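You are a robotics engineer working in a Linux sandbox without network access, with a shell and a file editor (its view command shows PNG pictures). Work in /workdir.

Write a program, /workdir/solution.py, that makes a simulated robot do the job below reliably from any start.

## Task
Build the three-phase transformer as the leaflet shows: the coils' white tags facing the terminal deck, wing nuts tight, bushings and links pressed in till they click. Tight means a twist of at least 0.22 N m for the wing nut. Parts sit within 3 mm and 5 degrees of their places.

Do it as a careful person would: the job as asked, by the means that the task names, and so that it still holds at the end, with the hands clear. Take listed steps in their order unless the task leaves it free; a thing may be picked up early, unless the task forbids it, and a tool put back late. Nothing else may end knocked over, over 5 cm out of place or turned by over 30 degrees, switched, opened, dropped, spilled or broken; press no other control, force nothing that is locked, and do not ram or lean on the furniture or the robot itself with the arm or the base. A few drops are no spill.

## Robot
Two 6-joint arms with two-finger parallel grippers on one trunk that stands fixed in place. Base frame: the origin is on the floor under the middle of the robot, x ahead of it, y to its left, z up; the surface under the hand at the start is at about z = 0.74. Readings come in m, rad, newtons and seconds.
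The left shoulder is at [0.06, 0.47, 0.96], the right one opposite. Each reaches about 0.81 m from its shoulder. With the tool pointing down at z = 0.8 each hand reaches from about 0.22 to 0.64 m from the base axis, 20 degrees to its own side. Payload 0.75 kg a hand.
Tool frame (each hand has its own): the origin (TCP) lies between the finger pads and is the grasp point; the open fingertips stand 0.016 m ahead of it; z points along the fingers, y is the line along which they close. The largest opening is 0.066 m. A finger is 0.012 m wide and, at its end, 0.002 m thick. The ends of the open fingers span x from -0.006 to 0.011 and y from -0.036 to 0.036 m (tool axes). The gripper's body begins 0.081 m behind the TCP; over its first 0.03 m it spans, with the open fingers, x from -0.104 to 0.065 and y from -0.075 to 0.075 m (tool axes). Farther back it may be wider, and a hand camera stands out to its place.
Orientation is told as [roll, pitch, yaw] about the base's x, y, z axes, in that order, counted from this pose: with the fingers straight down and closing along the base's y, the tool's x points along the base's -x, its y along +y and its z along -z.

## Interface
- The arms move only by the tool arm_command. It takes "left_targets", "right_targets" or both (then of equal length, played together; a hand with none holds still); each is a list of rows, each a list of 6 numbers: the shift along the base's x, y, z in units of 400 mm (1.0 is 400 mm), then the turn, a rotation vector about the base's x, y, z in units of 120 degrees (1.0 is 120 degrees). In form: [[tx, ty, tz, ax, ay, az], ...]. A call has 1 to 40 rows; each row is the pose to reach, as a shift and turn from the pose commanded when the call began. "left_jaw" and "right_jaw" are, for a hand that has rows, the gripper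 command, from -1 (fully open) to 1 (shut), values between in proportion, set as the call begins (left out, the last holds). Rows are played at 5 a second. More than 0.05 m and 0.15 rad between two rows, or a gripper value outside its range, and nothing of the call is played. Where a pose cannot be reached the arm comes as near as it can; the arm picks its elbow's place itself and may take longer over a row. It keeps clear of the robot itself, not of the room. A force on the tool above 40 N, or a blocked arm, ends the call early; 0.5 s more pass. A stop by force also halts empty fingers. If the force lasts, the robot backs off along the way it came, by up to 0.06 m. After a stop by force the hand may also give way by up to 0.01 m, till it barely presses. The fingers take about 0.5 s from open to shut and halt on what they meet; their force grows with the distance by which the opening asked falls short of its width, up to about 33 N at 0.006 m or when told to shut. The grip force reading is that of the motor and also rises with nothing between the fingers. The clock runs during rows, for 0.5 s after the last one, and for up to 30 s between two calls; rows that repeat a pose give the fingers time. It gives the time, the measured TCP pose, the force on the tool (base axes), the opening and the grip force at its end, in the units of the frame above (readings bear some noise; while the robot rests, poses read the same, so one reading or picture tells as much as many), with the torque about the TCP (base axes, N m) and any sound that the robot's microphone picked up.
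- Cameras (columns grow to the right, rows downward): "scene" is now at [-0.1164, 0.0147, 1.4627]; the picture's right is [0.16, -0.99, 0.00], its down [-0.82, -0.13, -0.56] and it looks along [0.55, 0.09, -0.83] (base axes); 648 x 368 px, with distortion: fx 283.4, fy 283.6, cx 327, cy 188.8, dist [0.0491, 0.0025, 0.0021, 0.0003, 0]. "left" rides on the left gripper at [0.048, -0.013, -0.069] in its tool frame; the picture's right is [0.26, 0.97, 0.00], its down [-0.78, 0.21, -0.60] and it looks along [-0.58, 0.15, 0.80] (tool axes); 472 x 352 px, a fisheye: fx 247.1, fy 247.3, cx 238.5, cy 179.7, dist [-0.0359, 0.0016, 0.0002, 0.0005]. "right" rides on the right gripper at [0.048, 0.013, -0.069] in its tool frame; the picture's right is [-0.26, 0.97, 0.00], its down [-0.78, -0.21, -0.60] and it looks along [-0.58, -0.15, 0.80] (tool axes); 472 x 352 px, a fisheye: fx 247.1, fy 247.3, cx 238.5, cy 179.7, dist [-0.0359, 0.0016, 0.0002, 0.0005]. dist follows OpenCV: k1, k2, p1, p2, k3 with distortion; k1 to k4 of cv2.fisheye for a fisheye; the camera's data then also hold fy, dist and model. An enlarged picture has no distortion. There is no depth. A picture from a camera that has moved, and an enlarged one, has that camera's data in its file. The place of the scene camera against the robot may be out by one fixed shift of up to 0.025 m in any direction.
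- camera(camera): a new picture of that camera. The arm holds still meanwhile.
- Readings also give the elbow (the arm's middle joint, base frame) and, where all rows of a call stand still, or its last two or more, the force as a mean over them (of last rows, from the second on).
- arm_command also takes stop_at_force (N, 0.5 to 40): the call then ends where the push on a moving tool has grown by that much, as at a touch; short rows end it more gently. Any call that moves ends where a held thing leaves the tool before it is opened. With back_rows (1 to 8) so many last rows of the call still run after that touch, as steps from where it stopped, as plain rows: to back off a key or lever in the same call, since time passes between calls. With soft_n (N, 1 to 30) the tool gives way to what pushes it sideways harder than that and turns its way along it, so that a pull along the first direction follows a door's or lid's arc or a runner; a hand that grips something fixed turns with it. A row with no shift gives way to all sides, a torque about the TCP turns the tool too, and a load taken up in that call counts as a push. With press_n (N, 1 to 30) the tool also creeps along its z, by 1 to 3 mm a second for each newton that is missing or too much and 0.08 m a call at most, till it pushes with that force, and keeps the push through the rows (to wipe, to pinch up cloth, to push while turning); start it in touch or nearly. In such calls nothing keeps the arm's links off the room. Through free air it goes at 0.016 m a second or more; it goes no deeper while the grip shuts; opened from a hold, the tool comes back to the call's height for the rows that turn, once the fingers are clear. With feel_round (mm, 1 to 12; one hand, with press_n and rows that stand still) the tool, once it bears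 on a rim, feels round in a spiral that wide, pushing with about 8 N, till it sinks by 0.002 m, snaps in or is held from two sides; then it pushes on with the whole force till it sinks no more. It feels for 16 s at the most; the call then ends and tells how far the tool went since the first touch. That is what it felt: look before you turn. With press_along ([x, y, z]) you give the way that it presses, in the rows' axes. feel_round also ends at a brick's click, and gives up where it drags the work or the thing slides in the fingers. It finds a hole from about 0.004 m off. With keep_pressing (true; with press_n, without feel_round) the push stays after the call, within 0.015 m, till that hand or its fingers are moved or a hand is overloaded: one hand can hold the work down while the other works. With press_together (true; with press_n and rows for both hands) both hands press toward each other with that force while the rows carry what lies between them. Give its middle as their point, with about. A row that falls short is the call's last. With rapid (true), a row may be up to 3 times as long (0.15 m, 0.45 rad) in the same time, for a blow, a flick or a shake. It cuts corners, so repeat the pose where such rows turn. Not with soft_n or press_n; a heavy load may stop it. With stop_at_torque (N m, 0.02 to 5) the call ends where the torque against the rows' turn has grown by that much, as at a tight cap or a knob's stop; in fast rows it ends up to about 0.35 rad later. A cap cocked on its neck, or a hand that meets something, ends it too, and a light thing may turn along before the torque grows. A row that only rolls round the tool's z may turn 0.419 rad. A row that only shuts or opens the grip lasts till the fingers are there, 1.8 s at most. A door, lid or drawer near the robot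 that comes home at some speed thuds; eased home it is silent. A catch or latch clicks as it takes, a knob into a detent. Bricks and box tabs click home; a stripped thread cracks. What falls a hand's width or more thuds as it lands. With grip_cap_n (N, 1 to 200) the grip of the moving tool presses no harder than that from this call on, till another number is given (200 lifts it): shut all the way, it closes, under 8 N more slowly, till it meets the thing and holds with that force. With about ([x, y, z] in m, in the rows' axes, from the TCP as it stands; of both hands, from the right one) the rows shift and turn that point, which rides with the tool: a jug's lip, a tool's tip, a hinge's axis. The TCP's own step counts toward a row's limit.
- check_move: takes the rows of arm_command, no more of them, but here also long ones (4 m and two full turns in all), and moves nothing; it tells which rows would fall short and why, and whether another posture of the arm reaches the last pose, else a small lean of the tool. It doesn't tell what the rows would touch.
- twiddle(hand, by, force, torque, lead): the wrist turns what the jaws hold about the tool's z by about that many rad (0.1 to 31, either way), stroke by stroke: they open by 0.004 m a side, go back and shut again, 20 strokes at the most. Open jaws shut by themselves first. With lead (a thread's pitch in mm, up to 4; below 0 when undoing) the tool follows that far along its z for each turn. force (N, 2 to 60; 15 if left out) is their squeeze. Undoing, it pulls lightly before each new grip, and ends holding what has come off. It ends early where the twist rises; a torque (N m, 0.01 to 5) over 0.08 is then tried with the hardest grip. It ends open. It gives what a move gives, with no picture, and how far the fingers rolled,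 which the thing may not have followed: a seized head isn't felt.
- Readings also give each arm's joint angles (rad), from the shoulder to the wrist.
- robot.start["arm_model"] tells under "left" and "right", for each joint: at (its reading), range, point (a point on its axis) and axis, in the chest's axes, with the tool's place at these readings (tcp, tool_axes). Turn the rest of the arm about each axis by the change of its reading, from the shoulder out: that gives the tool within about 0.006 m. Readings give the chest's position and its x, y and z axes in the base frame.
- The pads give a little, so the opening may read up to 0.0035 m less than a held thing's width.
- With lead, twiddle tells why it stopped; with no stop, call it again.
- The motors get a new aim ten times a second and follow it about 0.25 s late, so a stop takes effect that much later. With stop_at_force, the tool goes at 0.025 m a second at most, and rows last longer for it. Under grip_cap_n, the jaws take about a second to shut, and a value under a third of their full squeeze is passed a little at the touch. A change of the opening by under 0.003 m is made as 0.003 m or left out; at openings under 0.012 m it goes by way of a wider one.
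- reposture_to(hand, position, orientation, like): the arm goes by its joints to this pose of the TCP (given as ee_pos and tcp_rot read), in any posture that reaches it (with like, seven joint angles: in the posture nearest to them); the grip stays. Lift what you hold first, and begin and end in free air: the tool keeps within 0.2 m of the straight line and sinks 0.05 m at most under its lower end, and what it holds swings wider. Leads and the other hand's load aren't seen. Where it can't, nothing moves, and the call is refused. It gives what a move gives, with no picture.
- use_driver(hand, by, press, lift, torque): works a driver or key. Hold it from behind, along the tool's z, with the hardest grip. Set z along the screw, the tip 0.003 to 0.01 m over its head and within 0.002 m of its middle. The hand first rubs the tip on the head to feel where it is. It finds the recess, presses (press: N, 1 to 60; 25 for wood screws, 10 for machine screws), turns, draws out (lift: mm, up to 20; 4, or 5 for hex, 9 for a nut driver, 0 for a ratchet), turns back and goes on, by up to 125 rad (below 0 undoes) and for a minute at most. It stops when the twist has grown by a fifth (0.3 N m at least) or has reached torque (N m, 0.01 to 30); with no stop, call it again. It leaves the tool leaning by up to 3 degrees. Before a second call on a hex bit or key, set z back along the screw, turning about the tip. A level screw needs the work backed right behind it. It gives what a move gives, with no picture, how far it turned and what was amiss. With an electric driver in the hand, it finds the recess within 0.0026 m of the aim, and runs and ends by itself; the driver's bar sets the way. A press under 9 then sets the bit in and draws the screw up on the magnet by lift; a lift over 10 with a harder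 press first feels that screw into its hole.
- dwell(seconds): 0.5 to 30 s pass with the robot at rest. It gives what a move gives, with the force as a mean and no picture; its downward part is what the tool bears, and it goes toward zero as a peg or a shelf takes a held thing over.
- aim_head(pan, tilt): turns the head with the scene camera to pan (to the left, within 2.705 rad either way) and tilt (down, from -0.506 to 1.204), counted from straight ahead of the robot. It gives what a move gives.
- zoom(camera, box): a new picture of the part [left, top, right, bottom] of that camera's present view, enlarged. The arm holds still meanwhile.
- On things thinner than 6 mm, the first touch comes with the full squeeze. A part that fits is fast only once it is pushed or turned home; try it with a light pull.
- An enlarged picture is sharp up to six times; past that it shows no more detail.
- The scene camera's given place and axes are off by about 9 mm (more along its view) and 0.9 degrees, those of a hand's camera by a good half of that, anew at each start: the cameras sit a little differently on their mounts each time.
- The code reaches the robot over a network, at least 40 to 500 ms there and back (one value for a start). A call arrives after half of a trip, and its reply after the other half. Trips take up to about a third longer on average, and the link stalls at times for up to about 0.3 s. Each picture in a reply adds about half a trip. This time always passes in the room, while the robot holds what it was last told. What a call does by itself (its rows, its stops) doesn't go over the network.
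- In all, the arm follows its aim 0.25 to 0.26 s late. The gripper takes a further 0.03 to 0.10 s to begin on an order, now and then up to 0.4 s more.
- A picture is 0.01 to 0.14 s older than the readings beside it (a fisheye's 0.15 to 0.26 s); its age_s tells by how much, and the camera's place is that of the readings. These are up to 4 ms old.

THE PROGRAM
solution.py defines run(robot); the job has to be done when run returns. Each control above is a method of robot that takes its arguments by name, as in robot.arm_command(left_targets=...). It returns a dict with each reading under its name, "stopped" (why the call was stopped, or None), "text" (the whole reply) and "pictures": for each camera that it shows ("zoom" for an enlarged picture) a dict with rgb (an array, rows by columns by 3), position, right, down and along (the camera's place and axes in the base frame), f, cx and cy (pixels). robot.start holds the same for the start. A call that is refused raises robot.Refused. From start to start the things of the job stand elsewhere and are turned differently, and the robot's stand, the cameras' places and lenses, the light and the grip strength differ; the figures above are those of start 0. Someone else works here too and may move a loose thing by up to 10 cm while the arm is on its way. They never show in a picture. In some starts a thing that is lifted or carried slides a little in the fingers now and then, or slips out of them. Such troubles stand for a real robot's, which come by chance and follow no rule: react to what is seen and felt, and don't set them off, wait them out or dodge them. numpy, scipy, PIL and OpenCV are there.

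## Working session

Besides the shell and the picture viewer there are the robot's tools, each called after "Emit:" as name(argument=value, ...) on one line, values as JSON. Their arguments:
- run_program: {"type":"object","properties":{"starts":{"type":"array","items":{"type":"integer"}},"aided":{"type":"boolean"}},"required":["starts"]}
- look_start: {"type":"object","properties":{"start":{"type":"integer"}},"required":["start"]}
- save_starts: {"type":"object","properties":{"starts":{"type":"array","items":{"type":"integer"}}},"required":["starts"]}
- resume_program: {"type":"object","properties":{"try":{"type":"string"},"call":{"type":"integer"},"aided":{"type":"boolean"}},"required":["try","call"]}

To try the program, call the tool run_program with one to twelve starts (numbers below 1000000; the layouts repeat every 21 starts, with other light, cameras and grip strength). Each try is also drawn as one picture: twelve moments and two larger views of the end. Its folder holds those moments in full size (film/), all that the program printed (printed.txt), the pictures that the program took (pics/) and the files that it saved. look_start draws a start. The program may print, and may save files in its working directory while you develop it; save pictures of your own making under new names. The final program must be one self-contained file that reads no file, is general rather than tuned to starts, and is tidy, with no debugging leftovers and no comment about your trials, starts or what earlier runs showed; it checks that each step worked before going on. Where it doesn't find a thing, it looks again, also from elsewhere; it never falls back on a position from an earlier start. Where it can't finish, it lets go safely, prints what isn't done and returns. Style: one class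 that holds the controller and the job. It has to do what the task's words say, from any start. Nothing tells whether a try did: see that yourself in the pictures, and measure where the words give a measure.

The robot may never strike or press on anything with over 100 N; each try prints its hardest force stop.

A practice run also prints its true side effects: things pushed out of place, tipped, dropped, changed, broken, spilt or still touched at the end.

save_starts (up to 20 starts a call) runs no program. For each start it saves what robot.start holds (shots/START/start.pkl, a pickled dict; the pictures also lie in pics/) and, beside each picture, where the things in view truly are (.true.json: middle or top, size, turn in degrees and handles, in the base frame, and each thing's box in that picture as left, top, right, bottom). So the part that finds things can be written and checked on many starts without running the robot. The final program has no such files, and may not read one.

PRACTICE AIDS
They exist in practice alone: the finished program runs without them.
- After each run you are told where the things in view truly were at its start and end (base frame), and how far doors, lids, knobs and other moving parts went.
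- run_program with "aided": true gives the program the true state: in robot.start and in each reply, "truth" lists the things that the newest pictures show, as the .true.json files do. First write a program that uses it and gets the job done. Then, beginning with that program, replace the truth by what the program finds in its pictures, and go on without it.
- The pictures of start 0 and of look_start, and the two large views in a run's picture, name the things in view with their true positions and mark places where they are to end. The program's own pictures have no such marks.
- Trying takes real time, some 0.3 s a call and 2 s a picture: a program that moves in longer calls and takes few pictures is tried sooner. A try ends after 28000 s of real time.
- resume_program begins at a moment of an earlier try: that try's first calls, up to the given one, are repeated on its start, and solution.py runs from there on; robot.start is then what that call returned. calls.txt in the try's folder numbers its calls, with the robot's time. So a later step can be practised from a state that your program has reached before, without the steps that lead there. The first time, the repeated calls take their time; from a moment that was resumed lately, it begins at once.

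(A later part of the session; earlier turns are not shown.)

```bash
cd /workdir && cat src/mounting.py
```

```text
    # ------------------------------------------------------------ putting parts on the base

    def sight_seat(self, arm, place):
        """The base's pose as the hand's camera sees it round this seat."""
        middle = apply(self.base @ place.where, (0, 0, place.mouth / 2 - 0.015))
        view = self.hand_view(arm, middle + 0.38 * np.linalg.norm(middle - (self.tool(arm) @ arm.lens)[:3, 3]) * CUBE)
        found = refine([view], BASE, self.base, self.base, belief(1.5, 0.5), self.blockers(BASE), (12, 9, 6, 4, 3, 3))
        return found.where if found.score > 0.4 and found.support > 25 else self.base

    def height(self, arm, goal):
        return self.tool(arm)[2, 3] - goal[2, 3]

    def clicked(self, heard):
        """Whether, after so many sounds, something has snapped home and not popped out again."""
        since = "".join(self.sounds[heard:]).split("pop")[-1]
        return "snap" in since or "click" in since

    def press(self, arm, goal, forces, floor=-1.0):
        """Bear down over the goal with these forces in turn; True once the part snaps or sinks below the floor."""
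        aim, heard = goal.copy(), len(self.sounds)
        for force in forces:
            aim[:2, 3] += np.clip(0.5 * (goal - self.tool(arm))[:2, 3], -0.0006, 0.0006)
            aim[2, 3] = self.tool(arm)[2, 3]
            stopped = self.follow(arm, [solve_arm(arm.hand, aim)], press=force, touching=True, rest=2)
            home = self.height(arm, goal) < floor or self.clicked(heard)
            if home or stopped:
                break
        for share in (0.5, 0.01):
            self.follow(arm, [self.joints(arm)], press=share * force, touching=True, rest=0)
        return home

    def thread(self, move, place, depth, tried=0):
        """Get the held part that deep into the mouth of its seat; returns the tool's pose with the part fully home."""
        arm, way = move.arm, move.release.where
        put = pose(-move.release.gap * Z) @ move.put
        goal = self.tool_for(arm, self.base @ way, put, place.copies)
        if self.height(arm, goal) < place.mouth and np.linalg.norm((goal - self.tool(arm))[:2, 3]) < 0.012:
            return goal
        heavy = self.overtaxed(arm, solve_arm(arm.hand, pose(place.rise * Z) @ goal), 0.3)
        inward = unit((SHOULDER[arm.hand] - goal[:3, 3]) * [1, 1, 0]) * heavy
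        hover = pose((place.rise + HOVER) * Z + 0.007 * inward) @ goal
        require(self.travel(arm, solve_arm(arm.hand, hover)), "no way to the seat")
        if heavy or place.rise > place.mouth:
            require(self.sight_load(arm), "the part does not sit right in the fingers")
            goal = self.tool_for(arm, self.base @ way, put, place.copies)
        for attempt in range(tried, tried + 9):
            self.glide(arm, pose((place.mouth + 0.007) * Z + 0.002 * inward) @ goal, 0.006)
            require(self.sight_load(arm), "the part does not sit right in the fingers")
            goal = self.tool_for(arm, self.sight_seat(arm, place) @ way, put, place.copies)
            spread = (0.0014 if place.kind == "link" else 0.0007) * np.sqrt(max(attempt - 1, 0))
            aside = pose(spin(2, 2.4 * attempt) @ X * spread * (1, 0.7, 0))
            for _ in range(3):
                require(self.glide(arm, pose((place.mouth + 0.003) * Z) @ aside @ goal, 0.005), "the seat is out of reach")
                if np.linalg.norm((aside @ goal - self.tool(arm))[:2, 3]) < 0.0009:
                    break
            self.glide(arm, pose((place.mouth - depth - 0.002) * Z) @ aside @ goal, 0.003, touching=True)
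            floor = place.mouth - depth
            if self.height(arm, goal) < floor or self.press(arm, aside @ goal, (3, 6), floor):
                return goal
        raise RuntimeError("the part does not go in")

    def slip_on(self, move, place):
        """Lower a ring, a coil or the yoke onto the limbs as far as the hand can go, and let it go."""
        arm, gap = move.arm, move.release.gap
        goal = self.thread(move, place, min(0.005, place.mouth - gap - 0.002))
        self.glide(arm, pose((gap + 0.001) * Z) @ goal, 0.005, touching=True)
        floor = min(gap + 0.005, place.mouth - 0.003)
        require(self.height(arm, goal) < floor or self.press(arm, goal, (3, 6), floor)
                or self.height(arm, goal) < place.mouth - 0.01, "the part does not slide down")
        self.let_go(arm)

    def press_in(self, move, place):
        """Press a bushing or a link home till it clicks, and let it go; a link that does not click is drawn out again."""
        arm, heard = move.arm, len(self.sounds)
        for tried, most in enumerate((25, 28, 31) if place.kind == "link" else (28,)):
            if tried:
                self.hoist(arm, place.rise + HOVER)
            goal = self.thread(move, place, 0.003, tried)
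            if not self.clicked(heard):
                self.press(arm, goal, np.arange(4, most + 1, 3))
            place.fast = self.clicked(heard)
            if place.fast:
                break
        require(place.fast or place.kind == "bushing", "the part does not click")
        self.let_go(arm)

    # ------------------------------------------------------------ wing nuts

    def swing(self, arm, tool, pivot, angle):
        """Tool poses that turn this one about the upright through the pivot by the angle, or as far as the arm can."""
        tools, things = [tool], self.things()
        while (len(tools) - 1) * 0.07 < abs(angle):
            ahead = nudged(tools[-1], np.r_[0, 0, 0, 0, 0, np.sign(angle) * 0.07], pivot)
            step = np.abs(solve_arm(arm.hand, ahead) - solve_arm(arm.hand, tools[-1])).max()
            if (awkwardness(arm.hand, np.array([ahead, pose(0.025 * Z) @ ahead])).max() > 1.2 or step > 0.4
                    or self.room(arm, solve_arm(arm.hand, ahead), 0.046, things, 0.002)[0] < 0):
                break
            tools.append(ahead)
        return tools

    def start_nut(self, move, place):
        """Set a wing nut on its stud and give it a first turn."""
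        arm, pivot = move.arm, (self.base @ place.where)[:3, 3]
        move.put = self.swing(arm, pose(0.005 * Z) @ move.put, pivot, 0.7)[-1]
        goal = self.thread(move, place, 0.002)
        start = pose((self.height(arm, goal) - 0.002) * Z) @ goal
        self.follow(arm, list(solve_arm(arm.hand, np.array(self.swing(arm, start, pivot, -1.6)))), touching=True)
        self.let_go(arm)

    def best_stroke(self, nut, pivot):
        """The arm, headings and tool poses of the longest clockwise stroke of the fingers round a nut."""
        things, offers = self.things(nut), []
        for arm, tilt, rise, flip in product(self.arms, np.radians(np.arange(30, 60, 5)), (0, 0.4), (0, np.pi)):
            radial = np.arctan2(*(pivot - SHOULDER[arm.hand])[1::-1])
            turns = np.radians(np.arange(78, -79, -6))
            tools = (pose(pivot + 0.015 * Z, aimed(radial + turns, np.minimum(tilt + rise * np.abs(turns), 1.25))
                          @ spin(2, flip)) @ pose((-0.0025, 0, -0.004)))
            q = solve_arm(arm.hand, tools)
            costs = awkwardness(arm.hand, tools, 0.06)
            good = np.isfinite(costs) & (q[:, 2] - ELBOW_SET > 0.38)
            for i in np.nonzero(good)[0]:
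                good[i] = self.room(arm, q[i], 0.048, things, 0.002)[0] > 0
            joined = good[1:] & good[:-1] & (np.abs(np.diff(q, axis=0)).max(1) < 0.6)
            run = max(np.split(np.arange(len(turns)), np.nonzero(~joined)[0] + 1), key=len)
            if len(run) > 3:
                offers.append((min(len(run), 22) - 3 * costs[run].mean() - 8 * rise - 2 * tilt - flip, arm,
                               radial + turns[run], tools[run]))
        require(offers, "the nut is out of reach")
        return max(offers, key=lambda offer: offer[0])[1:]

    def sight_nut(self, arm, nut):
        """Find the turn and the height of a nut on its stud; True if the hand's camera shows it."""
        view, others = self.hand_view(arm, middle_of(nut) + 0.022 * CUBE), self.blockers(nut)
        starts = [nut.where @ pose(rotation=spin(2, yaw)) for yaw in np.arange(8) * np.pi / 8]
        found = max((fit_part([view], "nut", start, start, belief((1, 1, 2), (1, 1, 20)), others, (24, 16, 10, 6, 4, 3))
                     for start in starts), key=lambda fit: fit.score)
        if found.score > 0.4:
            nut.where = found.where
        return found.score > 0.4

    def twist(self, arm, pivot):
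        """The twist with which the hand turns what it grips clockwise about the upright through the pivot."""
        return (arm.torque + np.cross(self.tool(arm)[:3, 3] - pivot, arm.force))[2]

    def stroke(self, arm, tools, pivot, low):
        """Grip the nut and turn it through these tool poses, in short steps if it is low; True if it resists as tight."""
        self.set_jaws(arm, 0.0)
        ahead, stopped = list(solve_arm(arm.hand, tools[1:])), None
        while ahead and not stopped and self.twist(arm, pivot) < TIGHT:
            count = 1 if self.twist(arm, pivot) > 0.17 else 2 if low else 7
            stopped, ahead = self.follow(arm, ahead[:count], touching=True), ahead[count:]
        tight = self.twist(arm, pivot) > TIGHT - 0.03 and abs(self.height(arm, tools[0])) < 0.004
        self.set_jaws(arm, 0.048)
        return tight

    def run_down(self, nut, place):
        """Turn a nut that sits on its stud down, stroke by stroke, till it is tight."""
        pivot = (self.base @ place.where)[:3, 3]
        arm, headings, sweep = self.best_stroke(nut, pivot)
        for other in self.arms:
            require(other is arm or self.park(other), "the other arm is in the way")
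        self.set_jaws(arm, 0.048)
        over = pose(0.025 * Z) @ sweep[len(sweep) // 2]
        require(self.travel(arm, solve_arm(arm.hand, over)) and self.glide(arm, pose(-0.017 * Z) @ over, 0.008),
                "no way to the nut")
        turned, lost, tight = 0.0, 0, False
        while turned < 24 * np.pi:
            lost = 0 if self.sight_nut(arm, nut) else lost + 1
            require(lost < 3, "the nut is not on its stud")
            height = np.clip(nut.where[2, 3] - pivot[2], 0, 0.006)
            place.fast = tight and height < 0.0025
            if place.fast:
                break
            tools = pose((0.6 * height + 0.0005) * Z) @ sweep
            wings = wrap(2 * (heading_of(nut.where) - headings)) / 2
            first = np.argmin((wings[:-3] > -1.25) & (wings[:-3] < -0.35))
            at = np.argmin(np.linalg.norm(tools - self.tool(arm), axis=(1, 2)))
            back = tools[np.linspace(at, first, abs(at - first) + 1).round().astype(int)]
            self.follow(arm, list(solve_arm(arm.hand, pose(0.006 * Z) @ back)), rest=0)
            tight = self.settle(arm, tools[first], 0.002) and self.stroke(arm, tools[first:], pivot, height < 0.0025)
            turned += max(headings[first] - headings[-1], 1.0)
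        self.glide(arm, pose(0.025 * Z) @ self.tool(arm), 0.008)
        require(place.fast, "the nut does not come tight")
```

```bash
cd /workdir && cat src/control.py
```

```text
class TransformerBuilder:
    """Drives the two arms and builds the transformer."""

    def __init__(self, robot):
        self.robot = robot
        self.troubles = (RuntimeError, robot.Refused)
        self.lenses = robot.start["pictures"]
        self.gains = {}
        self.scene_fix = pose()
        self.base = None
        self.fixtures = [PLATFORM]
        self.parts = []
        self.seats = seats_in_order()
        self.top = None
        self.sightings = []
        self.sounds = []
        self.phantoms = []
        self.reserved = []
        self.doubts = {kind: np.zeros(len(grips_of(kind).costs)) for kind in KIT if kind != "rest"}
        self.random = np.random.default_rng(0)
        self.arms = [SimpleNamespace(hand=hand, offsets=np.zeros(6), strength=SHOULDER_STRENGTH, held=None, grip=None,
                                     hold=0.0, mount=None, lens=None) for hand in SIDE]
        self.take_readings(robot.start)
        for arm in self.arms:
            arm.command = arm.motors - droop(arm.hand, arm.motors)[0]
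            arm.lean = np.zeros(6)

    # ------------------------------------------------------------ readings

    def call(self, name, **arguments):
        reply = getattr(self.robot, name)(**arguments)
        if "left_ee_pos" in reply:
            self.take_readings(reply)
        if reply.get("heard"):
            self.sounds.append(reply["heard"])
        return reply

    def take_readings(self, reply):
        for arm in self.arms:
            hand = arm.hand
            arm.motors = np.delete(reply[hand + "_joint angles"], 2)
            rotation = Rotation.from_euler("xyz", reply[hand + "_tcp_rot"]).as_matrix() @ DOWN
            self.fit_motors(arm, pose(reply[hand + "_ee_pos"], rotation), 0.0006)
            arm.opening = reply[hand + "_width"]
            arm.force, arm.torque = np.array(reply[hand + "_ft_force"]), np.array(reply[hand + "_torque"])

    @staticmethod
    def fit_motors(arm, reported, spread):
        """Refine the joint angles, known to within spread, by a reported tool pose."""
        now, rates = chain(arm.hand, arm.motors)[0], jacobian(arm.hand, arm.motors)
        weighted = rates.T @ belief(0.12, 0.03)
        arm.motors = arm.motors + np.linalg.solve(weighted @ rates + np.eye(6) / spread ** 2,
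                                                  weighted @ offset(reported, now, now[:3, 3]))

    @staticmethod
    def joints(arm):
        return arm.motors + arm.offsets

    def tool(self, arm):
        return chain(arm.hand, self.joints(arm))[0]

    @staticmethod
    def load(arm):
        return WEIGHTS.get(arm.held.kind, 0.0) if arm.held else 0.0

    def overtaxed(self, arm, q, spare=0.0):
        """Whether in this posture the shoulder can hold and lower the load, but not raise it."""
        return self.load(arm) > 0 and strain(q, self.load(arm)) > arm.strength - spare

    # ------------------------------------------------------------ moving

    def follow(self, arm, path, press=0.0, touching=False, rest=1, **options):
        """Drive the joints through these angles, allowing for droop and friction and bearing down with press newtons.

        Returns the reason for an early stop, or None.
        """
        hand, load, commands, stopped = arm.hand, self.load(arm), [], None
        first = before = self.joints(arm)
        for q in path:
            bent, play = droop(hand, q, load - press)
            if not press:
                arm.lean = np.where(np.abs(q - before) > 3e-4, np.sign(q - before), arm.lean)
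            last = commands[-1] if commands else arm.command
            commands += joint_steps(hand, last, q - arm.offsets - bent + arm.lean * play, 0.048, 0.14)
            before = q
        commands += commands[-1:] * rest
        while commands and not stopped:
            origin, batch, commands = chain(hand, arm.command)[0], commands[:40], commands[40:]
            rows = [offset(chain(hand, c)[0], origin, origin[:3, 3]) / ROW_UNITS for c in batch]
            stopped = self.call("arm_command", **{hand + "_targets": np.array(rows).tolist()}, **options)["stopped"]
            arm.command = batch[-1]
        now = self.joints(arm)
        bent, play = droop(hand, now, load)
        if stopped:
            arm.command, arm.lean = arm.motors - bent, np.zeros(6)
        elif not touching:
            driven = (np.abs(now - first) > 0.003) & (arm.lean != 0)
            arm.command = np.where(driven, arm.motors - bent + arm.lean * play, arm.command)
        if load and ("blocked" in stopped if stopped else now[1] - path[-1][1] > 0.03):
            arm.strength = np.clip(strain(now, load) - 0.3, SHOULDER_STRENGTH - 1.2, arm.strength)
        if arm.held and (arm.opening < 0.5 * arm.hold or "left the tool" in (stopped or "")):
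            self.forget(arm.held)
            arm.held = None
            raise RuntimeError("the part slipped out of the fingers")
        return stopped

    def line(self, arm, goal, stride=0.012):
        """Joint angles along the straight way to a pose; None where it leaves the arm's reach.

        Where the shoulder is too weak to rise, the elbow keeps the height and the tool strays outward.
        """
        hand, start, path = arm.hand, self.tool(arm), [self.joints(arm)]
        span = offset(goal, start, start[:3, 3])
        count = int(max(np.linalg.norm(span[:3]) / stride, np.linalg.norm(span[3:]) / 0.1)) + 1
        for i in range(count):
            tool = between(start, goal, (i + 1) / count)
            q = solve_arm(hand, tool)
            held = shoulder_held(hand, q, path[-1][1])
            path.append(held if q[1] < path[-1][1] and self.overtaxed(arm, held) else q)
            if np.isinf(awkwardness(hand, np.array([tool, chain(hand, path[-1])[0]]), 0.12)).any():
                return None
        return path[1:]

    def glide(self, arm, goal, stride=0.012, **options):
        """Move straight to a pose; True if nothing stopped the arm."""
        path = self.line(arm, goal, stride)
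        return path is not None and not self.follow(arm, path, **options)

    def settle(self, arm, goal, tolerance):
        """Move to a pose and correct what is left, a few times at most; True if it ends within twice the tolerance."""
        for _ in range(3):
            self.glide(arm, goal, 0.005)
            miss = np.linalg.norm((goal - self.tool(arm))[:3, 3])
            if miss < tolerance:
                break
        return miss < 2 * tolerance

    def set_jaws(self, arm, opening):
        jaw = float(np.clip(1 - opening / 0.033, -1, 1))
        self.call("arm_command", **{arm.hand + "_targets": [[0.0] * 6] * 2, arm.hand + "_jaw": jaw})

    # ------------------------------------------------------------ finding a way

    def things(self, without=None):
        """Every shape that stands in the room, with its pose."""
        held = [arm.held for arm in self.arms]
        parts = [p for p in self.parts if p is not without and not any(p is h for h in held)]
        return self.fixtures + [(BASE, self.base)] + [(SHAPES[p.kind], p.where) for p in parts]

    @staticmethod
    def room(arm, q, opening, things, limit, load=None):
        """How clear the gripper, the forearm and a load's points stay of these things, and of the table."""
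        points, margins = gripper_skin(arm.hand, int(np.ceil(opening / MM / 2)) * 2)
        if load is not None:
            points, margins = np.vstack([points, load]), np.r_[margins, np.full(len(load), 0.002)]
        tool, joints, _ = chain(arm.hand, q)
        points = apply(tool, points)
        above = (points[:, 2] - TABLE - margins).min()
        if above < -0.01:
            return above, above
        forearm = clearance(np.linspace(joints[2], joints[3], 12), np.full(12, 0.035), things, limit)
        return clearance(points, margins, things, forearm), above

    def way_test(self, arm, ends, room):
        """A test of whether the way between two postures keeps that room from things, or less of it near the ends."""
        hand, things = arm.hand, self.things()
        load = apply(arm.grip, skin_of(arm.held.kind)) if arm.held else None

        def room_at(q):
            return min(self.room(arm, q, arm.opening, things, room, load))

        gaps = [(chain(hand, q)[0][:3, 3], room_at(q)) for q in ends]

        def free(first, last):
            steps = joint_steps(hand, first, last, 0.014, 0.08)
            if last[1] < first[1] - 0.003 and any(self.overtaxed(arm, q) for q in [first] + steps):
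                return False
            for q in steps:
                place = chain(hand, q)[0][:3, 3]
                wanted = min(gap - 0.001 + 0.1 * np.linalg.norm(place - end) for end, gap in gaps)
                if room_at(q) < min(wanted, 0.9 * room):
                    return False
            return True

        return free

    def route(self, arm, goal, room):
        """Joint angles along a free way to a posture; None if none is found."""
        start = self.joints(arm)
        free = self.way_test(arm, (start, goal), room)

        def raised(q, lift, fold, jitter=0.0):
            step = [0, -lift - 0.5 * fold, fold, 0, 0, 0] + jitter * self.random.normal(size=6)
            if self.overtaxed(arm, start):
                step[1:3] = 0, -lift
            return permitted(q + step)

        ways = [(0, 0, 0), (0.1, 0, 0), (0.2, 0, 0), (0.33, 0, 0), (0.15, 0.3, 0), (0.3, 0.3, 0), (0.45, 0.1, 0), (0.3, 0.6, 0)]
        ways += [(self.random.uniform(0.05, 0.6), self.random.uniform(-0.2, 0.7), 0.08) for _ in range(35)]
        exits, entries = [], []
        for way in ways:
            out, into = (raised(q, *way) if way[0] else q for q in (start, goal))
            new_exits = [out] if free(start, out) else []
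            new_entries = [into] if free(into, goal) else []
            pairs = list(product(new_exits, entries)) + list(product(exits + new_exits, new_entries))
            exits, entries = exits + new_exits, entries + new_entries
            for out, into in pairs[-6:]:
                if free(out, into):
                    legs = [(start, out), (out, into), (into, goal)]
                    return [q for a, b in legs if a is not b for q in joint_steps(arm.hand, a, b) + [b]]
        return None

    def travel(self, arm, goal, room=0.012):
        """Go to a posture through free air, if need be with less room to spare; True on arrival."""
        path = self.route(arm, goal, room) or self.route(arm, goal, room / 3)
        return path is not None and not self.follow(arm, path, rest=0)

    def parked(self, arm):
        return np.abs(PARKED[arm.hand] - self.joints(arm)).max() < 0.15

    def park(self, arm):
        goal = PARKED[arm.hand]
        if self.parked(arm):
            return True
        if self.base is None:
            return not self.follow(arm, joint_steps(arm.hand, self.joints(arm), goal))
        return self.travel(arm, goal)

    # ------------------------------------------------------------ looking

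    def scene_view(self, points):
        """An enlarged picture of these points from the head."""
        lens = self.lenses["scene"]
        box = frame_box(lens, self.scene_fix @ camera_pose(lens), points)
        picture = self.call("zoom", camera="scene", box=box.tolist())["pictures"]["zoom"]
        if "scene" not in self.gains:
            self.gains["scene"] = table_gains(picture["rgb"])
        return make_view(picture, self.scene_fix @ camera_pose(picture), self.gains["scene"])

    def hand_view(self, arm, points):
        """An enlarged picture of these points from the hand."""
        box = frame_box(self.lenses[arm.hand], self.tool(arm) @ arm.lens, points)
        picture = self.call("zoom", camera=arm.hand, box=box.tolist())["pictures"]["zoom"]
        self.fit_motors(arm, camera_pose(picture) @ inverse(arm.mount), 0.02)
        return make_view(picture, self.tool(arm) @ arm.lens, self.gains[arm.hand])

    def blockers(self, without=None):
        """What may hide an outline: the parts, the fingers and what they hold."""
        found = [(body, where, 0.001) for body, where in self.things(without)[len(self.fixtures):]]
        for arm in self.arms:
            found.append((fingers_shape(round(arm.opening / MM)), self.tool(arm), 0.001))
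            if arm.held and arm.held is not without:
                found.append((SHAPES[arm.held.kind], self.tool(arm) @ arm.grip, 0.002))
        return [entry for entry in found if entry[0] is not without]

    # ------------------------------------------------------------ calibration

    def calibrate_lens(self, arm, opening):
        """Find where the hand's camera truly sits, by the fingers in its picture."""
        self.follow(arm, [self.joints(arm)], rest=0)
        self.set_jaws(arm, opening)
        picture = self.call("zoom", camera=arm.hand, box=[118, 70, 358, 290])["pictures"]["zoom"]
        before = chain(arm.hand, arm.motors)[0]
        self.call("dwell", seconds=0.5)
        arm.mount = inverse(between(before, chain(arm.hand, arm.motors)[0], 0.5)) @ camera_pose(picture)
        self.gains[arm.hand] = table_gains(self.lenses[arm.hand]["rgb"])
        view, fingers = make_view(picture, arm.mount, self.gains[arm.hand]), shape(*finger_pieces(arm.opening))
        starts = [slide(view, fingers, pose(depth * arm.mount[:3, 2]), 0.014)[0] for depth in np.arange(-4, 5) * 0.004]
        found = max((refine([view], fingers, start, pose(), belief(5, 0.5), (), (14, 10, 6, 4, 3, 3)) for start in starts),
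                    key=lambda fit: fit.score)
        arm.lens = inverse(found.where) @ arm.mount
        return found.score

    def sight_base(self, arm, radius):
        """Look at the base from the hand and keep the sighting for the calibration."""
        view = self.hand_view(arm, apply(self.base, BASE.corners * 1.15))
        others, where = self.blockers(BASE), self.base
        for reach in (radius, radius / 4):
            where = slide(view, BASE, where, reach, others)[0]
        found = refine([view], BASE, where, where, belief(20, 4), others, (12, 10, 8, 6, 4, 3, 3))
        if found.score > 0.55 and found.support > 120:
            self.sightings.append((arm, arm.motors, inverse(found.where) @ self.tool(arm)))
            self.fit_offsets()
        return found

    def fit_offsets(self):
        """Fit the joints' zero errors and the base's place to all sightings."""
        guess = self.base

        def placed(x):
            return pose((*(guess[:2, 3] + x[:2]), TABLE), spin(2, x[2] + turn_of(guess)[2]))

        def misses(x):
            offsets, rows = dict(zip(SIDE, x[3:].reshape(2, 6))), []
            for arm, motors, tool_in_base in self.sightings:
                tool = chain(arm.hand, motors + offsets[arm.hand])[0]
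                rows.append(offset(placed(x) @ tool_in_base, tool, tool[:3, 3]) / ([0.0006] * 3 + [0.003] * 3))
            return np.r_[np.ravel(rows), x / np.r_[0.03, 0.03, 0.1, np.tile([0.01, 0.02, 0.02, 0.06, 0.06, 0.1], 2)]]

        start = np.r_[np.zeros(3), self.arms[0].offsets, self.arms[1].offsets]
        best = least_squares(misses, start, loss="soft_l1", f_scale=2.0, x_scale=0.01).x
        self.base = placed(best)
        for arm, offsets in zip(self.arms, best[3:].reshape(2, 6)):
            arm.offsets = offsets

    def outlooks(self, arm, point, tilts):
        """Postures, with the tool's tilt in this range, from which the hand's camera looks at the point."""
        side, things, found = SIDE[arm.hand], self.things(), []
        for _ in range(1500):
            heading, tilt, roll, distance = self.random.uniform((-0.5, tilts[0], -0.5, 0.18), (1.7, tilts[1], 0.5, 0.3))
            rotation = spin(2, side * heading) @ spin(1, -tilt) @ spin(0, roll) @ DOWN
            sight = rotation @ arm.lens[:3, :3] @ unit(np.r_[self.random.uniform((-0.35, -0.4), (0.35, 0.0)), 1])
            tool = pose(point - distance * sight - rotation @ arm.lens[:3, 3], rotation)
            q = solve_arm(arm.hand, tool)
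            if awkwardness(arm.hand, tool) < 1.0 and min(self.room(arm, q, WIDEST, things, 0.04)) > 0.035:
                found.append(q)
        return np.array(found)

    def calibrate_arm(self, arm):
        """Look at the base with the wrist in postures as unlike as may be."""
        self.set_jaws(arm, WIDEST)
        found = self.outlooks(arm, apply(self.base, (-0.04, 0, 0.05)), (-0.1, 1.1))
        chosen = [found[np.argmin(np.linalg.norm(found - found.mean(0), axis=1))]]
        while len(chosen) < 8:
            chosen.append(found[np.argmax(np.linalg.norm(found[:, None] - np.array(chosen), axis=2).min(1))])
        for q in chosen[:1] + sorted(chosen[1:], key=lambda q: q[3]):
            if self.travel(arm, q, 0.035):
                self.sight_base(arm, 0.012 if self.sighted(arm) > 1 else 0.035)
        return self.sighted(arm) >= 4

    def sighted(self, arm):
        return sum(entry[0] is arm for entry in self.sightings)
```

```bash
cd /workdir && cat src/handling.py src/job.py
```

```text
    # ------------------------------------------------------------ picking up

    def sight_part(self, arm, part, radius):
        """Fit a loose part to a picture from the hand."""
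        body, others, where = SHAPES[part.kind], self.blockers(part), part.where
        view = self.hand_view(arm, (apply(where, body.corners)[:, None] + (radius + 0.004) * CUBE).reshape(-1, 3))
        shifts = list(pose(spin(2, np.arange(6) * np.pi / 3) @ X * 0.4 * radius)) + [pose()]
        level = [(refine([view], body, start, lie, belief((8, 8, 0.3), (0.1, 0.1, 15)), others, (24, 16, 12, 8, 6)), lie)
                 for lie in rocked(part.kind, where, (-0.2, 0.0, 0.2))
                 for start in [slide(view, body, lie, radius, others)[0]] + [shift @ lie for shift in shifts]]
        reaches = (6, 4, 3, 3) if part.kind == "yoke" else (12, 8, 6, 4, 3)
        return max((fit_part([view], part.kind, fit.where, lie, belief((8, 8, 2), (2, 2, 15)), others, reaches)
                    for fit, lie in sorted(level, key=lambda entry: -entry[0].score)[:3]), key=lambda fit: fit.score)

    def sight_load(self, arm):
        """Find how the held part sits in the fingers; False if the pictures don't show it there."""
        kind, body = arm.held.kind, SHAPES[arm.held.kind]
        frame = apply(self.tool(arm) @ arm.grip, body.middle + (body.corners - body.middle) * 1.3)
        views = [self.hand_view(arm, frame)] + ([self.scene_view(frame)] if kind == "yoke" else [])
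        tool, others = self.tool(arm), self.blockers(arm.held)
        expected, reaches = tool @ arm.grip, (20, 14, 10, 7, 5, 4, 3)

        def fits_from(starts, pitch):
            prior = belief((4, 1, 4), (2, pitch, 2), tool[:3, :3])
            return [fit_part(views, kind, start, expected, prior, others, reaches) for start in starts]

        def merit(fit):
            return fit.score - 0.6 * abs(turn_of(inverse(expected) @ fit.where) @ arm.grip[1, :3]) * (fit.score < 0.8)

        starts = [expected] + [slide(view, body, expected, 0.008, others)[0] for view in views]
        fits = fits_from(starts, 10) + fits_from(starts, 0.1)
        if max(map(merit, fits)) < 0.55:
            swung = [nudged(expected, np.r_[0, 0, 0, angle * tool[:3, 1]], apply(tool, 0.008 * Z))
                     for angle in (-0.5, -0.25, 0.25, 0.5)]
            fits += fits_from([slide(views[0], body, where, 0.008, others)[0] for where in swung], 10)
        best = max(fits, key=lambda fit: fit.score)
        found = best if best.where[:3, 2] @ expected[:3, 2] < 0 else max(fits, key=merit)
        unmoved = np.abs(apply(found.where - expected, body.corners)).max() < 0.002
        if found.where[:3, 2] @ expected[:3, 2] < 0 or found.score < (0.3 if unmoved else 0.4):
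            return False
        arm.grip = inverse(tool) @ found.where
        return True

    def open_from(self, arm, tool, width, part):
        """Open the fingers wider than the width, by as much as the things round this tool pose leave room for."""
        spare = self.room(arm, solve_arm(arm.hand, tool), min(width + 0.008, WIDEST), self.things(part), 0.008)[0]
        self.set_jaws(arm, min(width + 0.008 + max(spare, 0), WIDEST))

    def hoist(self, arm, height):
        """Raise the tool by that much."""
        top = self.tool(arm)[2, 3] + height
        for _ in range(3):
            if self.tool(arm)[2, 3] < top - 0.006:
                self.glide(arm, pose((top - self.tool(arm)[2, 3]) * Z) @ self.tool(arm), 0.008)
        require(self.tool(arm)[2, 3] > top - 0.012, "the hand did not rise")

    def approach(self, move):
        """Bring the fingers to the part by sight; returns the tool's goal, or None if the plan does not fit how it lies."""
        arm, part, planned = move.arm, move.part, move.part.where
        middle = middle_of(part)
        require(self.travel(arm, solve_arm(arm.hand, move.take @ pose(-STAND_OFF * Z))), "no way to the part")
        for radius, back in ((0.015, 0.02), (0.004, 0.0)):
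            found = self.sight_part(arm, part, radius)
            if found.score < (0.4 if back else 0.15):
                self.phantoms.append(part)
                self.look_round(arm, part)
                return None
            part.where = found.where if found.score > 0.4 else part.where
            change = offset(part.where, planned, middle)
            if move.grip is None and part.kind in TURNED and abs(planned[2, 2]) > 0.9:
                change[5] = 0.0
            if (np.abs(change) > (0.007, 0.007, 0.007, 0.3, 0.3, 0.15)).any():
                return None
            goal = nudged(move.take, change * [1, 1, 1, 0, 0, 1], middle)
            require(self.glide(arm, goal @ pose(-back * Z), 0.008), "the hand was stopped on its way in")
        return goal

    def look_round(self, arm, part):
        """Seek a part that does not lie as was thought in a wider picture from the hand."""
        self.forget(part)
        self.gather([self.hand_view(arm, middle_of(part) + CUBE * (0.09, 0.09, 0.03))])
        require(not self.missing(part.kind), "the part is not where it was thought to be")

    def find_again(self, arm, part, expected, radius):
        """Note where a part lies that the hand has just left."""
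        part.where = expected
        found = self.sight_part(arm, part, radius)
        part.where = found.where
        if found.score < 0.4:
            self.look_round(arm, part)

    def slide_along(self, move):
        """Slide a part over the table, leading by as much as the soft arm lags."""
        arm, part, weight = move.arm, move.part, WEIGHTS.get(move.part.kind, 0.0)
        force = (10 + 0.8 * weight) * (move.way == "press")
        if move.way == "tow":
            self.open_from(arm, move.take, move.width, part)
        else:
            self.set_jaws(arm, move.width)
        goal = self.approach(move)
        if goal is None:
            return
        if move.way != "tow":
            goal = pose(-0.002 * Z) @ goal
        self.glide(arm, goal, touching=True)
        if move.way == "tow":
            self.set_jaws(arm, 0.0)
        aim, lead, drag = np.zeros(3), np.zeros(3), 0.2 * (force + weight) * unit(move.stroke)
        for step in [*np.linspace(0, move.stroke, int(np.linalg.norm(move.stroke) / 0.009) + 2), move.stroke]:
            path, aim = solve_arm(arm.hand, pose(np.linspace(aim, step + lead, 4)[1:]) @ goal), step + lead
            pull = drag @ jacobian(arm.hand, path[0])[:3] / STIFFNESS * step.any()
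            stopped = self.follow(arm, list(path + pull), press=force, touching=True, rest=0)
            lag = step + (goal - self.tool(arm))[:3, 3]
            lead += 0.7 * lag * [1, 1, 0]
            if stopped or not -0.011 < lag[2] < 0.007 or np.linalg.norm(lead) > 0.06:
                break
        for share in (1.0, 0.0):
            self.follow(arm, [self.joints(arm)], press=share * force + 0.01, touching=True)
        moved = pose((self.tool(arm) - goal)[:3, 3] * [1, 1, 0])
        if move.way == "tow":
            self.set_jaws(arm, move.width + 0.01)
        self.hoist(arm, 0.025 + max(-self.height(arm, goal), 0))
        self.back_off(arm)
        self.find_again(arm, part, moved @ part.where, 0.025)

    def pick(self, move):
        """Take and lift a part as planned; False if it lies otherwise than the plan thought."""
        arm, part, planned = move.arm, move.part, move.part.where
        middle = SHAPES[part.kind].middle
        self.open_from(arm, move.take, move.width + 2 * abs(move.aside), part)
        goal = self.approach(move)
        if goal is None:
            return False
        if np.linalg.norm((goal - self.tool(arm))[:3, 3]) > 0.003:
            self.glide(arm, goal, touching=True)
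        grip, wanted = inverse(self.tool(arm)) @ part.where, inverse(move.take @ pose(-move.aside * Y)) @ planned
        grip[1, 3] += (apply(wanted, middle) - apply(grip, middle))[1]
        self.set_jaws(arm, 0.0)
        slack = 0.005 if move.grip is None else 0.0
        require(max(move.width - 0.0045 - slack, 0.002) < arm.opening < move.width + 0.003 + slack, "the grip is not sound")
        if part.kind == "yoke" and (arm.opening < 0.022) == (abs(part.where[2, 2]) > 0.7):
            part.where = resting("yoke", Y if arm.opening < 0.022 else Z, middle_of(part), heading_of(part.where))
            raise RuntimeError("by its width it lies on another face than was thought")
        arm.held, arm.grip, arm.hold = part, grip, arm.opening
        if not self.threaded(part):
            self.hoist(arm, self.lift_for(part))
        part.perch = None
        require(self.sight_load(arm) or move.release is None, "the part does not sit right in the fingers")
        return True

    # ------------------------------------------------------------ setting down

    @staticmethod
    def tool_for(arm, where, tool, copies):
        """The tool pose near the given one that brings the held part to this pose, or to one that looks the same."""
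        twist = (inverse(where) @ tool @ arm.grip)[:2, :2]
        yaw, step = np.arctan2(twist[1, 0] - twist[0, 1], np.trace(twist)), 2 * np.pi / len(copies)
        yaw = yaw if len(copies) > 2 else np.round(yaw / step) * step
        return where @ pose(rotation=spin(2, yaw)) @ inverse(arm.grip)

    def let_go(self, arm):
        """Open the fingers and draw back along them."""
        part, tool = arm.held, self.tool(arm)
        part.where, arm.held = tool @ arm.grip, None
        self.open_from(arm, tool, arm.opening + 0.002, part)
        self.back_off(arm)

    def back_off(self, arm):
        return any(self.glide(arm, self.tool(arm) @ pose(-share * STAND_OFF * Z), 0.008) for share in (1, 0.6))

    def set_down(self, move):
        """Put the held part on the table where the plan wants it."""
        arm, part = move.arm, move.part
        goal = self.tool_for(arm, move.end, move.put, KIT[part.kind].copies)
        if np.isinf(self.crowding(arm, self.things(part), pose(0.003 * Z) @ goal, move.width)):
            goal = move.put
        hover, now = solve_arm(arm.hand, pose(LIFT * Z) @ goal), self.joints(arm)
        if hover[1] < now[1] and self.overtaxed(arm, now, 0.3):
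            hover = shoulder_held(arm.hand, hover, now[1])
        require(self.travel(arm, hover), "no way to the free place")
        self.sight_load(arm)
        lowest = apply(goal @ arm.grip, SHAPES[part.kind].corners)[:, 2].min() - TABLE
        goal = pose(-min(lowest, self.room(arm, solve_arm(arm.hand, goal), arm.opening, [], 0.001)[1] + 0.001) * Z) @ goal
        self.glide(arm, pose(0.006 * Z) @ goal)
        self.glide(arm, pose(-0.001 * Z) @ goal, 0.003, touching=True)
        strayed = (self.tool(arm) - goal)[:3, 3] * [1, 1, 0]
        self.let_go(arm)
        end = move.end
        if part.kind == "yoke" and 0.4 < abs(end[2, 2]) < 0.9:
            end = resting("yoke", Z, apply(end, SHAPES["yoke"].middle), heading_of(end))
        self.find_again(arm, part, pose(strayed) @ end, 0.015)

    def put_away(self, arm):
        """Get rid of what the hand holds by putting it on a free place, upright or the way it hangs."""
        part = arm.held
        part.where = self.tool(arm) @ arm.grip
        move = SimpleNamespace(part=part, arm=arm, take=self.tool(arm), width=arm.opening, aside=0.0)
        ups = [spin(2, yaw) @ up for up in KIT[part.kind].ups for yaw in np.arange(24) * np.pi / 12
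               if yaw == 0 or part.kind in TURNED or np.isclose(yaw, np.pi)]
        ups.sort(key=lambda up: -up @ part.where[2, :3])
        lies = [resting(part.kind, up, Z, 0.0) for up in ups[:3]]
        require(any(self.choose_spot(move, lie) for lie in lies + [part.where]), "no room to put the part down")
        self.set_down(move)

    def lower(self, arm):
        """Bring what the hand holds straight down on whatever lies under it, and let it go there."""
        tool, things, load = self.tool(arm), self.things(), apply(arm.grip, skin_of(arm.held.kind))
        for depth in np.arange(0, 0.4, 0.003):
            below = solve_arm(arm.hand, pose(-depth * Z) @ tool)
            if min(self.room(arm, below, arm.opening, things, 0.001, load)) < -0.002:
                break
        self.glide(arm, pose(-depth * Z) @ tool, 0.006, touching=True)
        self.let_go(arm)
    # ------------------------------------------------------------ the job

    def inspect(self, place, part=None):
        """Look at a seat from the head and note the part that is on it; True if that part is well in its place."""
        kind, body, home = place.kind, SHAPES[place.kind], self.base @ place.where
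        for arm in self.arms:
            self.park(arm)
        view = self.scene_view(apply(home, body.middle) + (body.reach + 0.02) * CUBE + place.rise / 2 * Z)
        others, prior = self.blockers(part), belief((0.8, 0.8, 4), (3, 3, 15))
        starts = [pose(height * Z, spin(2, yaw)) for height in np.arange(0, place.rise + 0.003, 0.005)
                  for yaw in (np.arange(6) * np.pi / 6 if kind == "nut" else [0])]
        fits = [fit_part([view], kind, home @ start, home @ start, prior, others, (8, 6, 4, 3, 3)) for start in starts]
        found = max(fits, key=lambda fit: fit.score - 0.05 * ((fit.where - home)[2, 3] > 0.003))
        self.forget(part)
        if found.score < 0.45:
            return False
        error = offset(found.where, home, apply(home, body.middle))
        well = (np.linalg.norm(error[:3] * [1, 1, 0.6]) < 0.0025 and np.arccos(min(found.where[2, 2], 1)) < np.radians(4)
                and (len(place.copies) > 2 or abs(error[5]) < np.radians(3.8)) and (kind not in COILS or found.tag > 0.3))
        self.parts.append(SimpleNamespace(kind=kind, where=found.where, perch=place,
                                          seat=place if well and place.fast else None))
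        return well and place.fast

    def carry_out(self, move, place=None):
        """Make a planned move, with the other arm out of the way; True if it ends on the seat."""
        for arm in self.arms:
            require(arm is move.arm or self.park(arm), "the other arm is in the way")
        if move.stroke is not None:
            self.slide_along(move)
            return False
        if not self.pick(move):
            return False
        if move.release is None:
            self.set_down(move)
            return False
        try:
            {"nut": self.start_nut, "bushing": self.press_in, "link": self.press_in}.get(place.kind, self.slip_on)(move, place)
        finally:
            part = move.part
            if move.arm.held and np.linalg.norm((self.tool(move.arm) @ move.arm.grip - move.end)[:2, 3]) < 0.02:
                part.where, part.perch = self.tool(move.arm) @ move.arm.grip, place
                self.hoist(move.arm, self.lift_for(part))
                part.perch = None
        if place.kind == "nut":
            move.part.perch = place
            self.run_down(move.part, place)
        return True

    def free_hands(self):
        """Put down what the hands hold and draw them back."""
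        for arm in self.arms:
            for attempt in (self.put_away, self.put_away, self.lower):
                with suppress(*self.troubles):
                    if arm.held:
                        attempt(arm)
            if not self.parked(arm) and self.base is not None:
                self.open_from(arm, self.tool(arm), arm.opening, None)
                self.back_off(arm)

    def recover(self, place):
        """After a step has failed: empty the hands, and look again where everything is."""
        self.free_hands()
        self.survey()
        perched = [part for part in self.loose() if part.perch is place]
        if place and (perched or self.missing(place.kind)):
            self.inspect(place, *perched)

    def fill(self, place):
        """Bring a part to this seat and make it fast there, trying again in other ways if need be."""
        for _ in range(30):
            if any(part.seat is place for part in self.parts):
                return
            move = None
            try:
                if not self.loose(place.kind):
                    self.survey()
                    self.search([place.kind])
                move = self.next_move(place)
                require(move, "no part is within reach")
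                if self.carry_out(move, place):
                    require(self.inspect(place, move.part), "the part does not sit right")
            except self.troubles as trouble:
                print(f"{place.kind}: {trouble}")
                if move and move.grip is not None:
                    self.doubts[move.part.kind][move.grip] += 1.0
                self.recover(place)
        require(any(part.seat is place for part in self.parts), f"a {place.kind} could not be fitted")

    def review(self, kinds):
        """Look again at the fitted parts of these kinds, and put right any that was disturbed."""
        for part in [part for part in self.parts if part.seat and part.kind in kinds]:
            if not self.inspect(part.seat, part):
                self.fill(part.seat)

    def clear_base(self):
        """Move the parts to roomier places that would be hard to take once the build has grown."""
        for _ in range(16):
            self.level_parts()
            hemmed = [part for part in self.loose() if part.kind != "rest" and self.hemmed_in(part)]
            move = next(filter(None, map(self.plan_shift, hemmed)), None)
            if move is None:
                return
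            try:
                self.carry_out(move)
            except self.troubles as trouble:
                print(f"{move.part.kind}: {trouble}")
                self.recover(None)

    def build(self):
        try:
            require(self.calibrate(), "the base was not found")
            self.survey()
            self.search([kind for kind in KIT if kind != "rest"])
            self.clear_base()
            for place in self.seats:
                if place.kind == "yoke":
                    self.review(COILS)
                self.fill(place)
            self.review(COILS + ("bushing", "link"))
        except self.troubles as trouble:
            print(f"Stopped: {trouble}")
            self.free_hands()
        for arm in self.arms:
            self.park(arm)
        left = [place.kind for place in self.open_seats()]
        print(f"Not done: {', '.join(left)}" if left else "The transformer is built.")
```

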